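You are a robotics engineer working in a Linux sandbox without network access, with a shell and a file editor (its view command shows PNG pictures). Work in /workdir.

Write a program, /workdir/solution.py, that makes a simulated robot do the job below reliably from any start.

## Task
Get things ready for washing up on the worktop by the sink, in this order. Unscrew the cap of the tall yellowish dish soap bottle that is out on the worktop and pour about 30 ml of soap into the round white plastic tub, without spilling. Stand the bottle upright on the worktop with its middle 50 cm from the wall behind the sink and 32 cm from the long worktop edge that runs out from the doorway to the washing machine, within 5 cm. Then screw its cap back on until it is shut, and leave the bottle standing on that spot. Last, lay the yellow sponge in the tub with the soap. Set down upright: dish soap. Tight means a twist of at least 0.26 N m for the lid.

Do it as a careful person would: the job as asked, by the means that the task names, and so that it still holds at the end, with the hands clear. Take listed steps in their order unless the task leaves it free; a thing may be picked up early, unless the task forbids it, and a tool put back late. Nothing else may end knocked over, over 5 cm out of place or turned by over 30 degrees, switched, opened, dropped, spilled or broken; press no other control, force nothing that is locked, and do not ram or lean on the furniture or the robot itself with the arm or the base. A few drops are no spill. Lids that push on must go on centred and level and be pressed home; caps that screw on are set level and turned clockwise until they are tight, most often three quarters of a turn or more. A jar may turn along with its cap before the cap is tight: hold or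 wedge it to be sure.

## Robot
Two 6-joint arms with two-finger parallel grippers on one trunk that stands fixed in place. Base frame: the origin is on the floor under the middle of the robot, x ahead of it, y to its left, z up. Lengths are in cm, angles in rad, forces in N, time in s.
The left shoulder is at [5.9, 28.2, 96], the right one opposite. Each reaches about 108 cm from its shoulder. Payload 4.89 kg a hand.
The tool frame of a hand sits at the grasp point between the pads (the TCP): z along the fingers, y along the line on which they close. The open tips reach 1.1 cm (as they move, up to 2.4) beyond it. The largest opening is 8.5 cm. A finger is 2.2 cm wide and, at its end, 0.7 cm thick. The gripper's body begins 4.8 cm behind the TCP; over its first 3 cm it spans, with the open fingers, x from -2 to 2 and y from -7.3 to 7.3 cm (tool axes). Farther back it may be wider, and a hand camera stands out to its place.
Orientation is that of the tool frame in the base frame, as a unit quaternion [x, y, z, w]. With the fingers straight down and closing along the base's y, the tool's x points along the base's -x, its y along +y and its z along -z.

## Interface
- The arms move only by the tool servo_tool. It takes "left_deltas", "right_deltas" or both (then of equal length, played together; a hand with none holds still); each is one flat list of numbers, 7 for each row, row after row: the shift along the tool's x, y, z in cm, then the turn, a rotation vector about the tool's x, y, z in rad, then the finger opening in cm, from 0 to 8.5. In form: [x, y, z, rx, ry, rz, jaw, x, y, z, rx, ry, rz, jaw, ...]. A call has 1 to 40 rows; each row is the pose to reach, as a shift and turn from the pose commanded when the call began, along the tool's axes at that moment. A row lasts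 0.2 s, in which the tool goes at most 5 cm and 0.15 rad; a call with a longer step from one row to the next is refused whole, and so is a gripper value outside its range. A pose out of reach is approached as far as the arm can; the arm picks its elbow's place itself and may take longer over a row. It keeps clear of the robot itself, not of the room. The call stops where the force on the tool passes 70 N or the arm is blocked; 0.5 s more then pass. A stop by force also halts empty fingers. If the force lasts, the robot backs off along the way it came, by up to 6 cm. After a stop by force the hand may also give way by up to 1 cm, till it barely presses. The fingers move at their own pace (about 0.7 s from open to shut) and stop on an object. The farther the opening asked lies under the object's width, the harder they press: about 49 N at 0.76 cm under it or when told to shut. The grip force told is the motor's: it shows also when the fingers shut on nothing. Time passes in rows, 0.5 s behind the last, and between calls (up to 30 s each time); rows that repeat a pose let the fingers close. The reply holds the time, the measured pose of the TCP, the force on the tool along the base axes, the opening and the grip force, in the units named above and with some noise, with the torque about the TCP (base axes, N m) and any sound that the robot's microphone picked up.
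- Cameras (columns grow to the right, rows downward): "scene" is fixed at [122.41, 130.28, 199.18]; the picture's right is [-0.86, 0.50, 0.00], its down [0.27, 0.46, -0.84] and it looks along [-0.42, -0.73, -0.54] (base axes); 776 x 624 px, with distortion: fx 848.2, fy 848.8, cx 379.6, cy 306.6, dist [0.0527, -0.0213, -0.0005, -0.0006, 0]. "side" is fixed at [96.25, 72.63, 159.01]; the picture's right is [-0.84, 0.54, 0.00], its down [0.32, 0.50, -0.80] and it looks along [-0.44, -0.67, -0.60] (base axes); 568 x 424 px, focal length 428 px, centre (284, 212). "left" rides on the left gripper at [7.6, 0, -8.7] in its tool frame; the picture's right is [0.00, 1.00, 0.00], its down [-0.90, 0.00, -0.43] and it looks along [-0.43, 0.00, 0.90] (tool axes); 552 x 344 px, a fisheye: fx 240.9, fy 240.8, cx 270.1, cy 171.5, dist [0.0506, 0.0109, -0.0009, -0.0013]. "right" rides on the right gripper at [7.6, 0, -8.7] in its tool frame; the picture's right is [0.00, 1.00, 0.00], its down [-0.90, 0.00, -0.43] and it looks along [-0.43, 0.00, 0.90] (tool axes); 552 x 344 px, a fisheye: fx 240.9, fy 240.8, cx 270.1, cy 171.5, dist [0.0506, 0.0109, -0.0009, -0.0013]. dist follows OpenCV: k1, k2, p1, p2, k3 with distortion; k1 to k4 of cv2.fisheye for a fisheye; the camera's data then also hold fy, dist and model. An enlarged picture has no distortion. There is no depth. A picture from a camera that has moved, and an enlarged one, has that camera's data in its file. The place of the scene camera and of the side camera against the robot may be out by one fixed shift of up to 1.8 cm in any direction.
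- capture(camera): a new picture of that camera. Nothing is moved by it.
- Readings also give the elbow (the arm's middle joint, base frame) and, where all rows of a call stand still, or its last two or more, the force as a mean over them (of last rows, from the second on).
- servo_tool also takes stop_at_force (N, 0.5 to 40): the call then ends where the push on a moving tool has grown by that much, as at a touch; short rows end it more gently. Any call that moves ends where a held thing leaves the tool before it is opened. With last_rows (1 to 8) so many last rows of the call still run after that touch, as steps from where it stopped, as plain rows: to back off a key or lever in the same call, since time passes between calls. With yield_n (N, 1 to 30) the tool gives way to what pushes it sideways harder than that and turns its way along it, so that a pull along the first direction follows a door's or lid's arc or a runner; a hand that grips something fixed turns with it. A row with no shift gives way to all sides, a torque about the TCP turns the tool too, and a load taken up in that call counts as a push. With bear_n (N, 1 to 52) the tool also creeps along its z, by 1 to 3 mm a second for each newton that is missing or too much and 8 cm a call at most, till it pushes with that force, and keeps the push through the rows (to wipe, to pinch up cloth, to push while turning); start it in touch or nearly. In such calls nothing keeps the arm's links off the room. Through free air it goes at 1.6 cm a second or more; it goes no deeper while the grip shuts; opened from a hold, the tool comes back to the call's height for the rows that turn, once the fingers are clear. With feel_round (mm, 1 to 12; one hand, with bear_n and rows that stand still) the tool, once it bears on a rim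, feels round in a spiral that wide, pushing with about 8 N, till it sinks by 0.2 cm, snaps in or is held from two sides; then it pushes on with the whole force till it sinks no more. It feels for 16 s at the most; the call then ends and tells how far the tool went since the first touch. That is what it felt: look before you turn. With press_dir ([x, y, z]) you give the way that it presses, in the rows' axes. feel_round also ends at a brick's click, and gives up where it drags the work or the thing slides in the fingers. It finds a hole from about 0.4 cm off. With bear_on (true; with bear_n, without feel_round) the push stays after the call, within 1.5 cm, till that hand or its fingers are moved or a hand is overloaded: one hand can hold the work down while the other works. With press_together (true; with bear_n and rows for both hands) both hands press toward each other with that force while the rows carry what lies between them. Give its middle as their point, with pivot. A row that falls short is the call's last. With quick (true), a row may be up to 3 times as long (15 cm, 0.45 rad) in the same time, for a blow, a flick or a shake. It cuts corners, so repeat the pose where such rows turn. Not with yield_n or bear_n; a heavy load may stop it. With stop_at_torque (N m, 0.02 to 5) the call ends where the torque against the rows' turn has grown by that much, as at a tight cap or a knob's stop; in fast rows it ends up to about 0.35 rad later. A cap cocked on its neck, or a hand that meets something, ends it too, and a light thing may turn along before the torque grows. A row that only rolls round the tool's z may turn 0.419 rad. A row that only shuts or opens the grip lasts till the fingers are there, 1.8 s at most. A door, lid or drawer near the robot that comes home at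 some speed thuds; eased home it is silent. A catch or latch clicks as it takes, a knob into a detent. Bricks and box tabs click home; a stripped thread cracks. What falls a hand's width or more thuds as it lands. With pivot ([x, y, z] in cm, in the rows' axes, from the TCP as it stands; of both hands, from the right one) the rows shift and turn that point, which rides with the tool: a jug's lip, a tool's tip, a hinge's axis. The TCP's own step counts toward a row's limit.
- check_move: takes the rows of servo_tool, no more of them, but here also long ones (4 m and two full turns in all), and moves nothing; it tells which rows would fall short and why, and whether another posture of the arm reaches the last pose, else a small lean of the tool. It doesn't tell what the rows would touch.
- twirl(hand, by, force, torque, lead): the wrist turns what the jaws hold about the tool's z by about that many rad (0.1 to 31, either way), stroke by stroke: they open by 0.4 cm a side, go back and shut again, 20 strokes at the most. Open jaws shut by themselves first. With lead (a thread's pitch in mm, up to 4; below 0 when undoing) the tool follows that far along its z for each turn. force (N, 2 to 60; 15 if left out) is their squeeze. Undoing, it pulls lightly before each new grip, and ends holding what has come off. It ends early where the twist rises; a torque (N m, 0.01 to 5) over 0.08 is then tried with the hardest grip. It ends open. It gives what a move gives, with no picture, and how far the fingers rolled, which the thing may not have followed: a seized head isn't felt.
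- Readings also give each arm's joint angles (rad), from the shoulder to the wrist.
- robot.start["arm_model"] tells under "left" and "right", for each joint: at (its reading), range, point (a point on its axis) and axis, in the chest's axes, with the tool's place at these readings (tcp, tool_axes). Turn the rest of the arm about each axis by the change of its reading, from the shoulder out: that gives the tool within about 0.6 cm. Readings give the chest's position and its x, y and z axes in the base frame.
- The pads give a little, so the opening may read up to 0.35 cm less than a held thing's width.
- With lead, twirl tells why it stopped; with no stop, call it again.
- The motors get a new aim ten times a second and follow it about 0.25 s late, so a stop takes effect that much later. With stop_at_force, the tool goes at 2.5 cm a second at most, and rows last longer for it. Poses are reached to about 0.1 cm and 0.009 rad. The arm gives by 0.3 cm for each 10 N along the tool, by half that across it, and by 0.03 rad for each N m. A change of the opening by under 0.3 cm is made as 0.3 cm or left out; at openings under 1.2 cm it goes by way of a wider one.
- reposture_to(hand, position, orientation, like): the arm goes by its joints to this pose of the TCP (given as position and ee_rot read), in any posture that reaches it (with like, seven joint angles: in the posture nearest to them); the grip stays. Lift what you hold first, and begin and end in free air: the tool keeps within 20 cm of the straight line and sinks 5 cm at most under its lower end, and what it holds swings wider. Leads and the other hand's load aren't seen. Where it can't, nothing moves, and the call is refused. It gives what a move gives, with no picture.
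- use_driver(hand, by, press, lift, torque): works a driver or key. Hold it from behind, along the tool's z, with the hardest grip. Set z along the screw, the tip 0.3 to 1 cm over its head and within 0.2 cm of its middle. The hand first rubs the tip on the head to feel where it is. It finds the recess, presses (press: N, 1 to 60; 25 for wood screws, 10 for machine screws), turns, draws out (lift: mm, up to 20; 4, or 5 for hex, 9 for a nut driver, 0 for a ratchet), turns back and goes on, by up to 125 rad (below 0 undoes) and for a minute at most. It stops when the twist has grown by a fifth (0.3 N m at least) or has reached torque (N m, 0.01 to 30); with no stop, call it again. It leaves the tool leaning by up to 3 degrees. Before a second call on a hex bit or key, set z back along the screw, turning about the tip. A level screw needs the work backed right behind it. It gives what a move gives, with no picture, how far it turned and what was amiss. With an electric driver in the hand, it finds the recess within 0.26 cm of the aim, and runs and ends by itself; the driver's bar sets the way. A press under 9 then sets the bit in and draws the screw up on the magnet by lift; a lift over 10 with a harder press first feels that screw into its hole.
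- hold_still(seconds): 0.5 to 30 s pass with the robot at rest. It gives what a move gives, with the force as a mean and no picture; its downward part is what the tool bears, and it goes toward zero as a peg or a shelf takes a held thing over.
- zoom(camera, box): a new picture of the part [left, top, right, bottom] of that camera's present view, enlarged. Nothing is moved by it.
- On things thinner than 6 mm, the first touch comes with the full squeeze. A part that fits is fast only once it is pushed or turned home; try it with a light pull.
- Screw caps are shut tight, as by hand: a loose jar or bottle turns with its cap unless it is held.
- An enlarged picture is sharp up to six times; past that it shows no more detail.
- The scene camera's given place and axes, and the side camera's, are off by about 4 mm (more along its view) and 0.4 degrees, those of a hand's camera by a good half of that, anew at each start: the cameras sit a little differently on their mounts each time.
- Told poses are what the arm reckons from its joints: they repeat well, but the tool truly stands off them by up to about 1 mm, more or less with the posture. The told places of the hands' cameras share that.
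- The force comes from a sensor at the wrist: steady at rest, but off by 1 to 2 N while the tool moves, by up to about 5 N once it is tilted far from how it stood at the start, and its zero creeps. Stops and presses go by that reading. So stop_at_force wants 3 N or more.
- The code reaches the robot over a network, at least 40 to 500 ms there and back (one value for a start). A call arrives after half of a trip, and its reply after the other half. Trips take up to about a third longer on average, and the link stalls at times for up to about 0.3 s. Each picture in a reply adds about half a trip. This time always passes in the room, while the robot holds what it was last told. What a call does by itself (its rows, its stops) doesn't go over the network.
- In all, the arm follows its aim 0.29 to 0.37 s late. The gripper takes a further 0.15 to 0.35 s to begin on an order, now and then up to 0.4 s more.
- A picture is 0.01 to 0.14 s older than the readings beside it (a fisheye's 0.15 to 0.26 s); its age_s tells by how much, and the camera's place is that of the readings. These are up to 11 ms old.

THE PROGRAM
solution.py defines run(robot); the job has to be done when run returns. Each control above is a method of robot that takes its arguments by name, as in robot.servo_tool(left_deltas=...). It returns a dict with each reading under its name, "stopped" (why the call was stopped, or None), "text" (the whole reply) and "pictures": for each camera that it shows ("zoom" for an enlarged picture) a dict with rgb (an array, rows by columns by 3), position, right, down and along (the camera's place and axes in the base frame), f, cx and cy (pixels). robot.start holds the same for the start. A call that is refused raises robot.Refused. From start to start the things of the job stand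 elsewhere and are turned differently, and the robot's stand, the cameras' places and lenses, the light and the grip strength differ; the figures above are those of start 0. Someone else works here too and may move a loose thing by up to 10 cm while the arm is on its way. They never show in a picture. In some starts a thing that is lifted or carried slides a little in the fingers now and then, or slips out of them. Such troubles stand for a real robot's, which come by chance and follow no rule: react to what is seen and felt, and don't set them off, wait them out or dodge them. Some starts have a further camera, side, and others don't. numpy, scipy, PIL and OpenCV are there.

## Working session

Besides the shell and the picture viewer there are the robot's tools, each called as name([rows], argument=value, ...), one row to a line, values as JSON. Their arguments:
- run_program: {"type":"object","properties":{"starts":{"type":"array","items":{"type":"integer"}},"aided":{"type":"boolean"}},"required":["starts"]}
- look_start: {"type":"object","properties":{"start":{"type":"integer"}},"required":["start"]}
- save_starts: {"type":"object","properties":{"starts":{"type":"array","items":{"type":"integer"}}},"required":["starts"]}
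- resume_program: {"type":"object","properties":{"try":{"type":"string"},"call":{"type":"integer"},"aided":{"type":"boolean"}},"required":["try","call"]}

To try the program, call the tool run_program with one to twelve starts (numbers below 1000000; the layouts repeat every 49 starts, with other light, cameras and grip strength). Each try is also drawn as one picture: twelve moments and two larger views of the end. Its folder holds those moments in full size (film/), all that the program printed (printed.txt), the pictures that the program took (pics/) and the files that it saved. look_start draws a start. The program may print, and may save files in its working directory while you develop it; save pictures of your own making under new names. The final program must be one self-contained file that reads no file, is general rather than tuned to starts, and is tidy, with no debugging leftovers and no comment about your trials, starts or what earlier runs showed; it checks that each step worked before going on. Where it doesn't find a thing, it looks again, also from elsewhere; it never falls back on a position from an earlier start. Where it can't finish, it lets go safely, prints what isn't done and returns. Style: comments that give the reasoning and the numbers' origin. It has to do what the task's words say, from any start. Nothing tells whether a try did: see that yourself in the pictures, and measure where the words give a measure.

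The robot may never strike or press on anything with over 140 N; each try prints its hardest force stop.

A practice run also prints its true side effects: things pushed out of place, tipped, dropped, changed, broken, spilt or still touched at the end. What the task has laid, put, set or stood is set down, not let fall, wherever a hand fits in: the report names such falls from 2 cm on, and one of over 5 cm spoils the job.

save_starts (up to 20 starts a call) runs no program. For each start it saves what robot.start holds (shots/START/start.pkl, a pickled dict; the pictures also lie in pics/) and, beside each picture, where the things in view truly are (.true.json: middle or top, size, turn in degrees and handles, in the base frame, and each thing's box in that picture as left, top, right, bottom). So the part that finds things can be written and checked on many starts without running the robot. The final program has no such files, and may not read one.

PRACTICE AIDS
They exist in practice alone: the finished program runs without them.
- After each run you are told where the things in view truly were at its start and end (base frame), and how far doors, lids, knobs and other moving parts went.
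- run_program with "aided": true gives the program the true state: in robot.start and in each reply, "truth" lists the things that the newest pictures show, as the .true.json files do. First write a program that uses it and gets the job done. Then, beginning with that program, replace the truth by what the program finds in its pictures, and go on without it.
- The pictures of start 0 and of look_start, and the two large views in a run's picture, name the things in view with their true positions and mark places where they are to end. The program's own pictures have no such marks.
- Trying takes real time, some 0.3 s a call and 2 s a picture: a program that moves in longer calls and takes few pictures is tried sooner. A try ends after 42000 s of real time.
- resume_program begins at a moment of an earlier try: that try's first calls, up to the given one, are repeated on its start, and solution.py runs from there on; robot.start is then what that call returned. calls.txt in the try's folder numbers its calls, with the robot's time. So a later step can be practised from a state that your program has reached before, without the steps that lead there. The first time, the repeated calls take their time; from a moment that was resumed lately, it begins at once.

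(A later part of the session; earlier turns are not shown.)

```bash
cd /workdir; ls; wc -l src/*
```

```text
__pycache__
dev
pics
runs
shots
solution.py
src
start0
  156 src/a_geometry.py
   73 src/b_room.py
   41 src/c_view.py
  330 src/d_find.py
  178 src/e_hands.py
  296 src/f_job.py
  107 src/g_cap.py
  199 src/h_pour.py
  104 src/i_shut.py
  131 src/j_sponge.py
   53 src/k_end.py
 1668 total
```

```bash
cd /workdir; cat src/i_shut.py
```

```text
    # ------------------------------------------------------------ shutting the bottle

    def centre_cap(self):
        """Brings the held cap level and centred over the neck; returns its middle, or None.

        Cap and ring are measured in the same picture, so the camera's own error drops out.
        """
        left, ring = self.left, at(self.room.things["bottle"], RING_Z)
        in_hand = np.array([0.0, 0.0, 1.65])
        for _ in range(TRIES):
            cap = left.pose[0] + left.pose[1] @ in_hand
            view = left.look(np.vstack([rings(ring, [(-0.3, 2.0)]), rings(cap, [(1, 1.9)])]))
            seen_ring, seen_cap = find_round(view, RING, ring), find_round(view, CAP, cap)
            if not (seen_ring and seen_cap):
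                left.shift(0.4 * UP)
                continue
            (ring, neck), (cap, axes) = seen_ring, seen_cap
            in_hand = (cap - left.pose[0]) @ left.pose[1]
            off = ring + (cap[2] - ring[2]) * (neck[:, 2] + UP) / 2 - cap
            tilt = np.cross(axes[:, 2], UP)
            tilt *= np.linalg.norm(tilt) > rad(2.5)      # less is within the fit's error
            if np.linalg.norm(off[:2]) < 0.08 and not tilt.any():
                return cap, cap[2] - ring[2]
            left.move(shifted(turned(left.aim, cap, turn(tilt, 1)), at(off, 0)))
        return None

    def seat_cap(self):
        """Sets the held cap onto the neck; returns its middle, or None if it didn't go on."""
        left, place = self.left, self.room.things["bottle"]
        middle = bearing(BASE["left"], place)
        left.travel(cap_grip(at(place, CAP_Z + 4.5), middle), step=2)
        left.move(cap_grip(at(place, CAP_Z + 3), middle + STROKE))
        for _ in range(3):
            centred = self.centre_cap()
            if not centred:
                break
            (cap, height), start = centred, left.pose
            # Over the ring, the cap's middle is 1.55 cm on the thread and 2.6 on the lip.
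            left.shift((2.9 - height) * UP, step=0.8)
            met = left.lower(2.0, force=4)
            sunk = start[0][2] - left.pose[0][2]
            if met and height - sunk < 2.0:
                return cap - sunk * UP
            left.move(start, step=0.8)
        left.shift(1.5 * UP)
        return None

    def tighten(self, cap):
        """Turns the seated cap clockwise until it is tight; tells whether it got so.

        That takes about three quarters of a turn. A cap that jams much sooner is cocked, one
        that never does has missed the thread: either is taken off again.
        """
        left, middle = self.left, bearing(BASE["left"], self.room.things["bottle"])
        angle = 0.0
        for stroke in range(8):
            if stroke:
                cap = self.regrip_cap(cap, middle + STROKE)
            start = left.aim
            # Slow rows, so that the twist grows little more while the stop takes effect.
            stopped = left.play([shifted(turned(start, cap, turn(UP, -2 * STROKE * share)), -RISE * share * UP)
                                 for share in np.linspace(0, 1, 31)[1:]], stop_at_torque=TIGHT)
            angle += Rotation.from_matrix(start[1].T @ left.pose[1]).magnitude()
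            cap = cap - RISE * UP
            if stopped:
                if "torque" in stopped and angle > rad(200):
                    self.room.shut = True
                    return True
                break
        self.loosen(cap)
        return False

    def shut(self):
        """Fetches the cap and screws it on while the right hand holds the bottle."""
        left, room = self.left, self.room
        for _ in range(TRIES):
            try:
                if apart(room.things["bottle"], room.goal) > 3.5:
                    self.stand_at_goal()
                upright, lean = self.pick_cap()
                cap = self.seat_cap() if upright else None
                if cap is not None and self.tighten(cap):
                    break
                self.put_cap_down(lean)         # for a fresh grip
            except Slipped:
                self.recover_cap()
        else:
            raise Trouble("the cap could not be screwed on")
        self.let_go()
        self.keep_bottle()

    def keep_bottle(self):
        """Looks that the shut bottle stands at the goal, and carries it back if it was moved."""
        room = self.room
        for _ in range(TRIES):
            self.search("bottle", "tub")
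            cap = room.things["bottle"]
            if apart(cap, room.goal) < 3.8:
                return
            place = best_of([(self.passing(place), cost, at(place, CAP_Z))
                             for place, cost in self.goal_places()], "put the bottle back")
            self.left.jaw = CAP_OPEN
            self.carry_by_cap(bearing(BASE["left"], cap), bearing(BASE["left"], place), place)
        raise Trouble("the bottle does not stay on its spot")
```

```bash
cd /workdir; cat src/a_geometry.py src/b_room.py src/c_view.py
```

```text
from contextlib import suppress

import cv2
import numpy as np
from scipy.optimize import least_squares
from scipy.spatial.distance import cdist
from scipy.spatial.transform import Rotation

rad = np.radians
UP = np.array([0.0, 0.0, 1.0])


class Trouble(Exception):
    """A step that could not be done."""


class Slipped(Trouble):
    """The cap or the sponge has left the fingers."""


class BottleSlipped(Trouble):
    """The open bottle has left the fingers."""


# ---------------------------------------------------------------- poses
# A pose is a pair: the TCP's place and the matrix of the tool's axes.

def turn(axis, angle):
    return Rotation.from_rotvec(np.asarray(axis) * angle).as_matrix()


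def heading(azimuth):
    return np.array([np.cos(azimuth), np.sin(azimuth), 0.0])


def bearing(start, end):
    return np.arctan2(end[1] - start[1], end[0] - start[0])


def wrap(angle, period=2 * np.pi):
    return (angle + period / 2) % period - period / 2


def at(place, z):
    return np.array([place[0], place[1], z])


def apart(a, b):
    return np.hypot(a[0] - b[0], a[1] - b[1])


def from_above(azimuth, lean):
    """Fingers down, leaning toward the azimuth, with the camera behind them."""
    return turn(UP, azimuth) @ turn([0, 1, 0], -lean) @ np.diag([-1.0, 1.0, -1.0])


def from_side(azimuth, dip):
    """Fingers toward the azimuth, dipped under the level, with the camera on top."""
    return from_above(azimuth, np.pi / 2 - dip) @ np.diag([-1.0, -1.0, 1.0])


def shifted(pose, by):
    return pose[0] + by, pose[1]


def backed(pose, by):
    return shifted(pose, -by * pose[1][:, 2])


def turned(pose, centre, rotation):
    return centre + rotation @ (pose[0] - centre), rotation @ pose[1]


def line(a, b, step=3.0, swing=0.12):
    """Poses from a to b, at most step cm and swing rad apart, with gentle ends."""
    spin = Rotation.from_matrix(b[1] @ a[1].T).as_rotvec()
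    count = int(1.4 * max(np.linalg.norm(b[0] - a[0]) / step, np.linalg.norm(spin) / swing)) + 1
    share = np.arange(1, count + 1) / count
    share -= 0.4 * np.sin(2 * np.pi * share) / (2 * np.pi)
    axes = Rotation.from_rotvec(np.outer(share, spin)).as_matrix() @ a[1]
    return list(zip(a[0] + np.outer(share, b[0] - a[0]), axes))


def through(poses, **pace):
    return [pose for a, b in zip(poses, poses[1:]) for pose in line(a, b, **pace)]


# ---------------------------------------------------------------- the arms
# Link lengths and joint ranges are those of robot.start["arm_model"].

BASE = {"left": np.array([6.0, 42.0, 96.0]), "right": np.array([6.0, -42.0, 96.0])}
UPPER_ARM, FOREARM, WRIST, HAND, SIDESTEP = 42.5, 39.2, 10.0, 24.2, 13.4
CAMERA = np.array([7.6, 0.0, -8.7])     # a hand's camera and its axes, in the tool's frame
CAMERA_AXES = np.array([[0.0, 1.0, 0.0], [-0.9, 0.0, -0.43], [-0.43, 0.0, 0.9]])
# Kept inside the true ranges, and off the stretched elbow and the straight wrist.
JOINT_LOW = np.array([-2.8, -1.5, 0.3, -1.0, 0.35, -2.9])
JOINT_HIGH = np.array([2.8, 1.8, 2.7, 4.6, 2.75, 2.9])


def dot(a, b):
    return np.sum(a * b, axis=-1)


def posture(hand, poses, flipped):
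    """Joint angles, which poses are in reach, and the arm's joints as points.

    The three middle axes are parallel, so this has a closed form. A flipped wrist stands
    above a level hand and not under it, where it would meet the worktop.
    """
    tcp, axes = (np.array(part) for part in zip(*poses))
    inward = 1 if hand == "right" else -1
    wrist = tcp - HAND * axes[:, :, 2]
    x, y, _ = (wrist - BASE[hand]).T
    swing = np.arctan2(y, x) - inward * np.arcsin(np.minimum(SIDESTEP / np.hypot(x, y), 1))
    ahead = np.c_[np.cos(swing), np.sin(swing), 0 * swing]
    across = np.cross(UP, ahead)
    link = np.cross(axes[:, :, 2], across) * (-1 if flipped else 1)
    link /= np.linalg.norm(link, axis=1, keepdims=True) + 1e-9
    knuckle = wrist - WRIST * link
    out, up = dot(knuckle - BASE[hand], ahead), knuckle[:, 2] - BASE[hand][2]
    bend = np.arccos(np.clip((out**2 + up**2 - UPPER_ARM**2 - FOREARM**2)
                             / (2 * UPPER_ARM * FOREARM), -1, 1))
    lift = np.arctan2(out, up) - np.arctan2(FOREARM * np.sin(bend),
                                            UPPER_ARM + FOREARM * np.cos(bend))
    nod = wrap(lift + bend - np.arctan2(-link[:, 2], dot(link, ahead)) - 1.8) + 1.8
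    cock = np.arccos(np.clip(inward * dot(axes[:, :, 2], across), -1, 1))
    roll = inward * np.arctan2(dot(link, axes[:, :, 1]), -dot(link, axes[:, :, 0]))
    joints = np.c_[inward * swing, lift, bend, nod, cock, roll]
    reached = np.all((joints > JOINT_LOW) & (joints < JOINT_HIGH), axis=1)
    joints[:, 4] *= -1 if flipped else 1
    elbow = BASE[hand] + UPPER_ARM * (ahead * np.sin(lift)[:, None] + np.outer(np.cos(lift), UP))
    step = inward * SIDESTEP * across
    chain = [BASE[hand] + step, elbow + step, elbow, knuckle - step, knuckle, wrist,
             tcp - 11.5 * axes[:, :, 2]]
    return joints, reached, chain


def arm_balls(hand, poses, flipped, jaw, load=()):
    """The arm, its gripper and a load as balls (x, y, z, radius), and what is in reach.

    The load's balls are given in the tool's frame, like the gripper's, which follow the
    measures in the robot's description.
    """
    _, reached, chain = posture(hand, poses, flipped)
    balls = [np.c_[a + share * (b - a), np.full(len(a), radius)]
             for a, b, radius, count in zip(chain, chain[1:], (6, 6.5, 4.5, 5, 4.8, 4.3),
                                            (8, 3, 10, 4, 3, 4))
             for share in np.linspace(0, 1, count)]
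    finger, knuckle = jaw / 2 + 1.3, jaw / 4 + 2.8
    tcp, axes = (np.array(part) for part in zip(*poses))
    for *place, radius in [(0, 0, -7, 3), (0, knuckle, -6.3, 2.4), (0, -knuckle, -6.3, 2.4),
                           (0, finger, -3, 1.7), (0, -finger, -3, 1.7),
                           (0, finger - 0.9, 0.7, 1.1), (0, 0.9 - finger, 0.7, 1.1),
                           (7.6, 0, -10, 2.5), *load]:
        balls.append(np.c_[tcp + axes @ place, np.full(len(tcp), radius)])
    return np.stack(balls, axis=1), reached
# ---------------------------------------------------------------- the room and its things
# Sizes and heights were measured in pictures of the room.

WORKTOP = 90.0
# What stands there for good, as boxes in the worktop's own frame: from the long edge,
# from the wall behind the sink, and from the floor.
FIXTURES = np.array([
    [[-13, -15, 0], [300, 0.5, 300]],     # wall and door frame
    [[0, 0, 90], [300, 3, 96.5]],         # upstand
    [[3, 0, 148], [300, 32, 300]],        # wall cupboard
    [[26, 3, 90], [36.5, 15.5, 112]],     # paper roll
    [[35.5, 3, 90], [52, 21, 119]],       # roll on its holder, spray bottle
    [[52, 0, 80], [110, 62, 90.5]],       # sink
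    [[36.5, 68, 90], [64, 84, 93.5]],     # juicer's foot
    [[45, 69.5, 90], [64, 82.5, 140]],    # juicer's sieve and lever
    [[29, 84.5, 90], [37, 92.5, 100]],    # glass
    [[33, 88, 90], [50, 107, 113.5]],     # coffee mill
])
GOAL = (32.0, 50.0)                       # from the task

CAP_Z, CAP_RADIUS, CAP_HEIGHT = 111.5, 1.6, 1.6    # its middle on the shut, standing bottle
RING_Z, LIP_Z = 110.2, 112.0                       # the red ring on the neck; the mouth
# Profiles, as (height over the middle, radius): the ring's outline and its hole; the cap.
RING = [[(-0.062, 1.556), (0, 1.6), (0.073, 1.6), (0.15, 1.288)], [(0.15, 1.288)]]
CAP = [[(-0.8, 1.58), (0.68, 1.58), (0.77, 1.54), (0.8, 1.46)]]
BODY = np.array([3.6, 2.15])                       # half axes of the oval body
SHOULDER_Z = 103.5                                 # from here the body narrows to the neck
TUB_RIM_Z, TUB_RIM, TUB_FOOT = 97.0, 5.85, 5.0
SPONGE = np.array([9.8, 6.05, 3.6])
# Upright cylinders (radius, top) that hold each loose thing.
HULLS = {"bottle": [(3.7, 106.0), (2.3, 112.5)], "tub": [(6.1, TUB_RIM_Z)],
         "sponge": [(5.5, 95.0)], "cap": [(1.8, 93.2)]}


class Room:
    """Where the worktop lies, and where and how turned the loose things were last seen."""

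    def __init__(self, corner, angle):
        self.corner, self.angle, self.axes = corner, angle, turn(UP, angle)
        self.goal = self.place(*GOAL)
        self.things, self.turns = {}, {}
        self.shut = True        # whether the cap is screwed on

    def place(self, from_edge, from_wall, z=WORKTOP):
        return self.corner + self.axes @ [from_edge, from_wall, z]

    def local(self, points):
        return (points - self.corner) @ self.axes

    def in_work_area(self, points):
        """Whether the points lie over the stretch of worktop that the job is done on."""
        u, v, _ = np.moveaxis(self.local(points), -1, 0)
        return (u > -2) & (u < 58) & (v > 2) & (v < 110)

    def fixture_gaps(self, points):
        local = self.local(points)[:, None]
        outside = np.maximum(FIXTURES[:, 0] - local, local - FIXTURES[:, 1]).clip(0)
        return np.linalg.norm(outside, axis=2).min(axis=1)

    def clearance(self, balls, skip=()):
        """Least gap in cm between these balls and the room, bar the things to skip."""
        balls = balls.reshape(-1, 4)
        centres, radii = balls[:, :3], balls[:, 3]
        gaps = [self.fixture_gaps(centres),
                np.hypot(centres[:, 0] + 1, centres[:, 1]) - 5]        # the robot's mast
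        for name, place in self.things.items():
            for radius, top in HULLS[name] if name not in skip else ():
                sideways = np.linalg.norm(centres[:, :2] - place[:2], axis=1) - radius
                gaps.append(np.hypot(sideways.clip(0), (centres[:, 2] - top).clip(0)))
        # Hands work close over the worktop, so it counts only where it is all but touched.
        over = np.hypot(self.local(centres)[:, 0].clip(None, 0), (centres[:, 2] - WORKTOP).clip(0)) - 0.8
        gaps.append(np.where(over < radii, over, np.inf))
        return np.min(gaps - radii)
# ---------------------------------------------------------------- pictures

class View:
    """A picture with its camera: points to pixels, pixels to rays."""

    def __init__(self, picture):
        self.rgb = cv2.GaussianBlur(picture["rgb"].astype(np.float32), (0, 0), 0.7) + 1
        self.eye = np.array(picture["position"], float)
        self.axes = np.array([picture[k] for k in ("right", "down", "along")], float)
        self.focal = np.array([picture["f"], picture.get("fy", picture["f"])])
        self.centre = np.array([picture["cx"], picture["cy"]])
        self.size = np.array(self.rgb.shape[1::-1])
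        self.angles = np.linspace(0, 1.5, 1500)
        if picture.get("model") == "fisheye":
            self.radii = self.angles * np.polyval([*picture["dist"][::-1], 1], self.angles**2)
        else:
            self.radii = np.tan(self.angles)
            k1, k2 = picture.get("dist", (0, 0))[:2]
            inner = np.minimum(self.radii, 0.7)**2      # no picture reaches farther out
            self.radii *= 1 + k1 * inner + k2 * inner**2

    def pixels(self, points):
        local = (np.asarray(points) - self.eye) @ self.axes.T
        off = np.linalg.norm(local[..., :2], axis=-1, keepdims=True) + 1e-9
        radius = np.interp(np.arctan2(off, local[..., 2:]), self.angles, self.radii)
        return self.centre + self.focal * local[..., :2] * radius / off

    def on_level(self, pixels, z):
        """Where the rays through these pixels meet the level z."""
        flat = (np.asarray(pixels, float) - self.centre) / self.focal
        radius = np.linalg.norm(flat, axis=-1, keepdims=True) + 1e-9
        angle = np.interp(radius, self.radii, self.angles)
        rays = np.concatenate([flat / radius * np.sin(angle), np.cos(angle)], axis=-1) @ self.axes
        return self.eye + rays * (z - self.eye[2]) / np.minimum(rays[..., 2:], -1e-3)

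    def sample(self, image, pixels):
        """The image's values at these pixels; not-a-number outside the picture."""
        grid = np.asarray(pixels, np.float32).reshape(-1, pixels.shape[-2], 2)
        values = cv2.remap(image.astype(np.float32), grid, None, cv2.INTER_LINEAR,
                           borderValue=(np.nan,) * 4)
        return values.reshape(pixels.shape[:-1] + image.shape[2:])
```

```bash
cd /workdir; cat src/d_find.py
```

```text
def find_corner(view):
    """Where the long edge meets the wall, and the edge's turn; None if not seen.

    In a map from above, the wood is framed by two dark lines: the edge's strip, 0.8 cm wide
    and the longest such line, and the upstand on the wall, 1.9 cm thick.
    """
    cell = 0.25
    u, v = np.meshgrid(np.arange(20, 85, cell), np.arange(-85, 50, cell))

    def steps(angle):
        grid = np.stack([u, v, np.full_like(u, WORKTOP)], axis=-1) @ turn(UP, angle).T
        rgb = np.nan_to_num(view.sample(view.rgb, view.pixels(grid)), nan=1)
        light, wood = np.log(rgb[..., 0]), rgb[..., 0] > 1.15 * rgb[..., 2]
        return grid, *(np.tanh(np.roll(light, -2, axis) - np.roll(light, 2, axis))
                       * np.roll(wood, -2, axis) * (np.roll(light, 2, axis) > 2)
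                       for axis in (1, 0))

    angle = max(rad(np.arange(-15, 15.1, 0.5)), key=lambda a: steps(a)[1].mean(axis=0).max())
    grid, along_edge, along_wall = steps(angle)
    column = along_edge.mean(axis=0).argmax()
    upstand = np.median(along_wall[:, column + 2:column + 22], axis=1)
    row = upstand.argmax()
    if min(upstand[row], np.median(along_edge[row:row + 160, column])) < 0.25:
        return None
    return at(grid[row, column] - turn(UP, angle) @ [0.8, 1.9, 0], 0), angle


def rings(middle, levels, count=72):
    """Points on level circles, each (height over the middle, radius), round the middle."""
    around = np.linspace(0, 2 * np.pi, count, endpoint=False)
    circle = np.c_[np.cos(around), np.sin(around), 0 * around]
    return np.vstack([middle + height * UP + radius * circle for height, radius in levels])


def patches(mask, least=25, most=8):
    """The pixels of the mask's largest patches."""
    count, labels, stats, _ = cv2.connectedComponentsWithStats(mask.astype(np.uint8))
    areas = stats[:, cv2.CC_STAT_AREA]
    order = sorted(range(1, count), key=lambda k: -areas[k])[:most]
    return [np.argwhere(labels == k)[:, ::-1] for k in order if areas[k] >= least]


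def red_patches(view):
    """Cap and ring, also under glare; oranges, pink cloth and wood differ in green and blue."""
    red, green, blue = np.moveaxis(view.rgb, -1, 0)
    return patches((red - green - 1.7 * np.abs(green - blue) > 0.28 * red) & (red > 40))


def is_yellow(rgb):
    """The sponge holds far less blue than wood or soap do, and more green than an orange."""
    red, green, blue = np.moveaxis(rgb, -1, 0)
    return (blue < 0.31 * red) & (green > 0.7 * red) & (red > 0.95 * green) & (red > 40)


def yellow_patches(view):
    return patches(is_yellow(view.rgb))


def fit_outline(sights, shape, guess):
    """The numbers for which shape's points fill the patches seen, and the misfit in cm.

    Each sight is a view and a patch of it. Outlines are compared by how far they reach in 36
    directions; a few of them may be off where something stands in front.
    """
    ways = rings(np.zeros(3), [(0, 1)], 36)[:, :2].T
    reaches = [(patch @ ways).max(axis=0) for _, patch in sights]

    def misfit(numbers):
        points = shape(numbers)
        return np.concatenate([((view.pixels(points) @ ways).max(axis=0) - reach)
                               * np.linalg.norm(points.mean(axis=0) - view.eye) / view.focal[0]
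                               for (view, _), reach in zip(sights, reaches)])

    rough = least_squares(misfit, guess, loss="soft_l1", f_scale=0.2)
    fine = least_squares(misfit, rough.x, loss="cauchy", f_scale=0.08)
    return fine.x, np.percentile(np.abs(fine.fun), 70)


def best_fit(view, room, candidates, z, shape, guesses):
    """The numbers and the misfit of the best fit among the patches over the worktop."""
    fits = []
    for patch in candidates:
        middle = view.on_level(patch.mean(axis=0), z)
        if room.in_work_area(middle):
            fits += [fit_outline([(view, patch)], shape, [*middle[:2], *more]) for more in guesses]
    return min(fits, key=lambda fit: fit[1], default=(None, np.inf))


def bare_ring(place):
    return rings(at(place, RING_Z), [(0, CAP_RADIUS)])


def capped_ring(place):
    ends = [(CAP_HEIGHT / 2, CAP_RADIUS), (-CAP_HEIGHT / 2, CAP_RADIUS)]
    return np.vstack([rings(at(place, CAP_Z), ends), bare_ring(place)])


def find_bottle(view, room):
    """The cap's place on the standing bottle and the bottle's turn, or None."""
    shapes = [capped_ring] if room.shut else [capped_ring, bare_ring]
    place, misfit = min((best_fit(view, room, red_patches(view), CAP_Z, shape, [()])
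                         for shape in shapes), key=lambda fit: fit[1])
    return (at(place, CAP_Z), find_bottle_turn(view, place)) if misfit < 0.35 else None


def flat_cap(place):
    return rings(at(place, WORKTOP + CAP_HEIGHT / 2), CAP[0])


def rolling_cap(numbers):
    on_its_side = turn(UP, numbers[2]) @ turn([0, 1, 0], np.pi / 2)
    return at(numbers, WORKTOP + CAP_RADIUS) + rings(np.zeros(3), CAP[0]) @ on_its_side.T


def hollowness(view, middle, axis):
    """How much darker an end of the cap is inside than on its brim: the open one by 0.4 or
    more, the closed one by 0.2 at most, under a shadow."""
    ahead = Rotation.align_vectors([axis], [UP])[0].as_matrix()
    inside, *brim = (view.sample(view.rgb[..., 0], view.pixels(
        middle + rings(np.zeros(3), [(CAP_HEIGHT / 2, radius)]) @ ahead.T)) for radius in (1.1, 1.38, 1.48))
    return 1 - np.nanmedian(inside / np.maximum(*brim))


def find_cap(view, room):
    """The middle of the cap on the worktop and the direction of its closed end, or None."""
    found = red_patches(view)
    flat, flat_misfit = best_fit(view, room, found, WORKTOP + 1, flat_cap, [()])
    side, side_misfit = best_fit(view, room, found, WORKTOP + 1, rolling_cap, [(0,), (1,), (2,)])
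    # A shaded fold of the pink cloth is as red, so the fit has to be good to about a pixel.
    if min(flat_misfit, side_misfit) > 0.15 + 40 / view.focal[0]:
        return None
    if flat_misfit < 1.3 * side_misfit:
        middle, axis = at(flat, WORKTOP + CAP_HEIGHT / 2), UP
    else:
        middle, axis = at(side, WORKTOP + CAP_RADIUS), heading(side[2])
    facing = axis @ (view.eye - middle) / np.linalg.norm(view.eye - middle)
    if abs(facing) < 0.45:      # neither end shows well, so what was seen before stands
        return middle, axis if axis @ room.turns.get("cap", UP) >= 0 else -axis
    axis = axis * np.sign(facing)
    return middle, -axis if hollowness(view, middle, axis) > 0.3 else axis


def find_bottle_turn(view, place):
    """The azimuth of the bottle's long axis: that whose outline runs along changes of colour."""
    colour = np.log(view.rgb)
    colour = np.dstack([4 * (colour[..., 0] - colour[..., 1]), colour[..., 2]])
    oval = rings(np.zeros(3), [(0, 1)]) * [*BODY, 0]
    scale = view.focal[0] / np.linalg.norm(at(place, 97) - view.eye)
    nudges = rings(np.zeros(3), [(0, 0), (0, 0.08), (0, 0.16)], 8)[7:, None, :2] * scale

    def score(azimuth):
        ring = oval @ turn(UP, azimuth).T
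        corners = view.pixels(np.vstack([ring + at(place, z) for z in (WORKTOP, SHOULDER_Z)]))
        hull = cv2.convexHull(corners.astype(np.float32))[:, 0]
        hull = np.vstack([hull, hull[0]])
        run = np.r_[0, np.cumsum(np.linalg.norm(np.diff(hull, axis=0), axis=1))]
        edge = np.stack([np.interp(np.linspace(0, run[-1], 200), run, c) for c in hull.T], axis=1)
        normal = np.gradient(edge, axis=0)[:, ::-1] * [1, -1]
        normal *= 0.1 * scale / np.linalg.norm(normal, axis=1, keepdims=True)
        step = view.sample(colour, edge + normal + nudges) - view.sample(colour, edge - normal + nudges)
        return np.tanh(np.linalg.norm(np.nan_to_num(step), axis=-1) / 0.5).mean(axis=1).max()

    return max(rad(np.arange(0, 180, 2)), key=score)


def tub_scores(view, places, band):
    """How well a tub at each place is borne out: white just inside its outline, and bluer
    there than just outside. The grey of the grippers is too dark to pass for white."""
    out = rings(np.zeros(3), [(0, 1)], 48)
    rim = places[:, None] * [1, 1, 0] + TUB_RIM * out + TUB_RIM_Z * UP
    slope = (TUB_RIM - TUB_FOOT) / (TUB_RIM_Z - WORKTOP)
    facing = dot(out - slope * UP, view.eye - rim)[..., None] > 0
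    edge = rim + facing * (slope * out + UP) * (WORKTOP - TUB_RIM_Z)
    inner, outer = (view.sample(view.rgb, view.pixels(edge + side * band * out)) for side in (-1, 1))
    red, green, blue = np.moveaxis(np.log(inner / outer), -1, 0)
    white = (np.clip((inner.min(axis=-1) / inner.max(axis=-1) - 0.6) / 0.15, 0, 1)
             * np.clip((green + 0.6) / 0.3, 0, 1))
    step = np.tanh(4 * np.maximum(blue - red, blue * (inner[..., 2] > 60)))
    seen = np.isfinite(step) & (outer.max(axis=-1) > 12) & ~is_yellow(inner) & ~is_yellow(outer)
    return np.where(seen, white * step, 0).sum(axis=1) / np.maximum(seen.sum(axis=1), 30)


def find_tub(view, room):
    """The middle of the tub's rim and its axis, or None.

    Other things match half its outline at most. Where the tub was last seen, less will do,
    since the hand and its load may hide the rest.
    """
    places = np.array([room.place(u, v, TUB_RIM_Z) for u in range(0, 56) for v in range(8, 100)])
    places = places[room.fixture_gaps(places) > 3]
    rough = tub_scores(view, places, 0.9)
    grid = np.array([[x, y, 0] for x in range(-4, 5) for y in range(-4, 5)])
    fits = []
    for _ in range(3):
        best = places[rough.argmax()]
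        rough[np.linalg.norm(places - best, axis=1) < 4] = -1
        for band, cell in ((0.5, 0.3), (0.3, 0.1)):
            scores = tub_scores(view, best + cell * grid, band)
            best = best + cell * grid[scores.argmax()]
        known = "tub" in room.things and apart(best, room.things["tub"]) < 1.5
        fits.append((scores.max() + 0.15 * known, best))
    score, best = max(fits, key=lambda fit: fit[0])
    return (best, UP) if score > 0.58 else None


def sponge_points(middle, axes, size=SPONGE):
    """The sponge as a block whose upright edges are rounded by 0.7 cm."""
    corners = np.array([[x, y, z] for x in (-1, 1) for y in (-1, 1) for z in (-1, 1)])
    points = [rings(corner * (size / 2 - [0.7, 0.7, 0]), [(0, 0.7)], 12) for corner in corners]
    return middle + np.vstack(points) @ axes.T


def find_sponge(view, room):
    """The sponge's middle and the azimuth of its length, or None.

    A sponge that has fallen onto its long edge is told as a flat one with the same top.
    """
    guesses, fits = [(93.0, rad(azimuth)) for azimuth in (0, 60, 120)], []
    for size, doubt in ((SPONGE, 1), (SPONGE[[0, 2, 1]], 2)):
        found, misfit = best_fit(view, room, yellow_patches(view), 93.0, lambda numbers: sponge_points(
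            numbers[:3], turn(UP, numbers[3]), size), guesses)
        if misfit < 0.45 and 89 < found[2] < 99:
            fits.append((doubt * misfit, found[:3] + (size[2] - SPONGE[2]) / 2 * UP, found[3]))
    return min(fits, key=lambda fit: fit[0])[1:] if fits else None


def find_held_sponge(view, expected, azimuth):
    """The middle of the sponge in the fingers and how far its far end hangs down, or None."""
    def shape(numbers):
        return sponge_points(numbers[:3], turn(UP, azimuth) @ turn([0, 1, 0], numbers[3]))

    for patch in yellow_patches(view)[:1]:
        found, misfit = fit_outline([(view, patch)], shape, [*expected, 0])
        if misfit < 0.25:
            return found[:3], found[3]
    return None


def leaning(numbers):
    """The axes of a round part; its five numbers are its middle and its lean."""
    return Rotation.from_rotvec([*numbers[3:], 0]).as_matrix()


def round_part(numbers, profile):
    return numbers[:3] + rings(np.zeros(3), profile, 120) @ leaning(numbers).T


def outline(view, profile, numbers):
    """48 points on a round part's outline, and the directions across it in the picture."""
    points = round_part(numbers, profile)
    pixels = view.pixels(points)
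    # Stretched so that the outline's flat stretches get their share of directions.
    ways = rings(np.zeros(3), [(0, 1)], 48)[:, :2] @ np.linalg.inv(np.linalg.cholesky(np.cov(pixels.T)))
    ways /= np.linalg.norm(ways, axis=1, keepdims=True)
    return points[(pixels @ ways.T).argmax(axis=0)], ways


def contrast(view, colour, pixels, across):
    """How much the colour changes from one side of each pixel to the other."""
    step = view.sample(colour, pixels + across) - view.sample(colour, pixels - across)
    return np.nan_to_num(np.linalg.norm(step, axis=-1))


def fit_edges(view, colour, profiles, numbers):
    """Draws the outlines of a round part onto the nearest edges, in ever smaller steps.

    Returns how strong the edges under them are, from 0 to 1, and the part's numbers.
    """
    for reach in (16, 8, 5, 3, 2):
        offsets, edges = np.linspace(-reach, reach, 41), []
        for profile in profiles:
            points, ways = outline(view, profile, numbers)
            pixels = view.pixels(points)
            step = contrast(view, colour, pixels[:, None] + offsets[:, None] * ways[:, None],
                            1.5 * ways[:, None]) * np.exp(-(offsets / reach)**2 / 2)
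            edges.append((ways, dot(pixels, ways) + offsets[step.argmax(axis=1)], np.tanh(step.max(axis=1))))

        def misfit(numbers):
            return np.concatenate([((view.pixels(round_part(numbers, profile)) @ ways.T).max(axis=0) - far)
                                   * weight for profile, (ways, far, weight) in zip(profiles, edges)])

        numbers = least_squares(misfit, numbers, loss="cauchy").x
    return np.mean([weight for *_, weight in edges]), numbers


def find_round(view, profiles, expected):
    """The middle and the axes of the ring or the cap, nearly upright near this place; or None.

    A window's glare can turn their red to grey, so the fit begins both at the red patch and
    where the outline meets most edges.
    """
    def box(pixels):
        return np.r_[pixels.min(axis=0), pixels.max(axis=0)]

    red, green, blue = np.moveaxis(view.rgb, -1, 0)
    colour = np.dstack([view.rgb / 50, 5 * (red - green - np.maximum(green - blue, 0)) / (red + 15)])
    points, ways = outline(view, profiles[0], np.r_[expected, 0, 0])
    shifts = np.mgrid[-0.8:0.81:0.08, -0.8:0.81:0.08, -1.2:1.21:0.3].reshape(3, -1).T @ view.axes
    scores = np.tanh(contrast(view, colour, view.pixels(points + shifts[:, None]), 5 * ways))
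    places, wanted = [expected, expected + shifts[scores.mean(axis=1).argmax()]], box(view.pixels(points))
    for patch in sorted(red_patches(view), key=lambda patch: np.abs(box(patch) - wanted).sum())[:1]:
        places.append(fit_outline([(view, patch)], lambda place: rings(place, profiles[0]), expected)[0])
    fits = [fit_edges(view, colour, profiles, np.r_[place, lean * view.axes[0, :2]])
            for place in places for lean in rad([-4, 0, 4])]
    strength, numbers = max(fits, key=lambda fit: fit[0] - 0.3 * np.linalg.norm(fit[1][3:]))
    return (numbers[:3], leaning(numbers)) if strength > 0.72 else None


def find_soap(view, ring, axis):
    """How far under the ring the soap stands in the bottle, or None.

    From above, its surface is a dark oval; the oval's far half is sought. The dark band of
    the label looks much the same, but only to one side of the middle.
    """
    light = cv2.GaussianBlur(np.log(view.rgb).mean(axis=-1), (0, 0), 1.5)
    depths, around = np.arange(6.5, 17, 0.02), rad(np.linspace(-70, 70, 80))
    arc = np.c_[np.cos(around), np.sin(around), 0 * around] * [*(BODY - 0.1), 0]
    scores = []
    for yaw in rad(np.arange(-20, 21)) + bearing([0, 0], view.axes[2]):
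        pixels = view.pixels(ring - depths[:, None, None] * axis + arc @ turn(UP, yaw).T)
        out = np.gradient(pixels, axis=1)[..., ::-1] * [-1, 1]
        out *= 3 / np.linalg.norm(out, axis=-1, keepdims=True)
        step = np.nan_to_num(view.sample(light, pixels + out) - view.sample(light, pixels - out))
        halves = np.tanh(step / 0.08).reshape(len(depths), 2, -1).mean(axis=2)
        scores.append((halves.min(axis=1) + halves.mean(axis=1)) / 2)
    scores = np.max(scores, axis=0)
    return depths[scores.argmax()] if scores.max() > 0.5 else None


FINDERS = {"bottle": find_bottle, "cap": find_cap, "tub": find_tub, "sponge": find_sponge}
```

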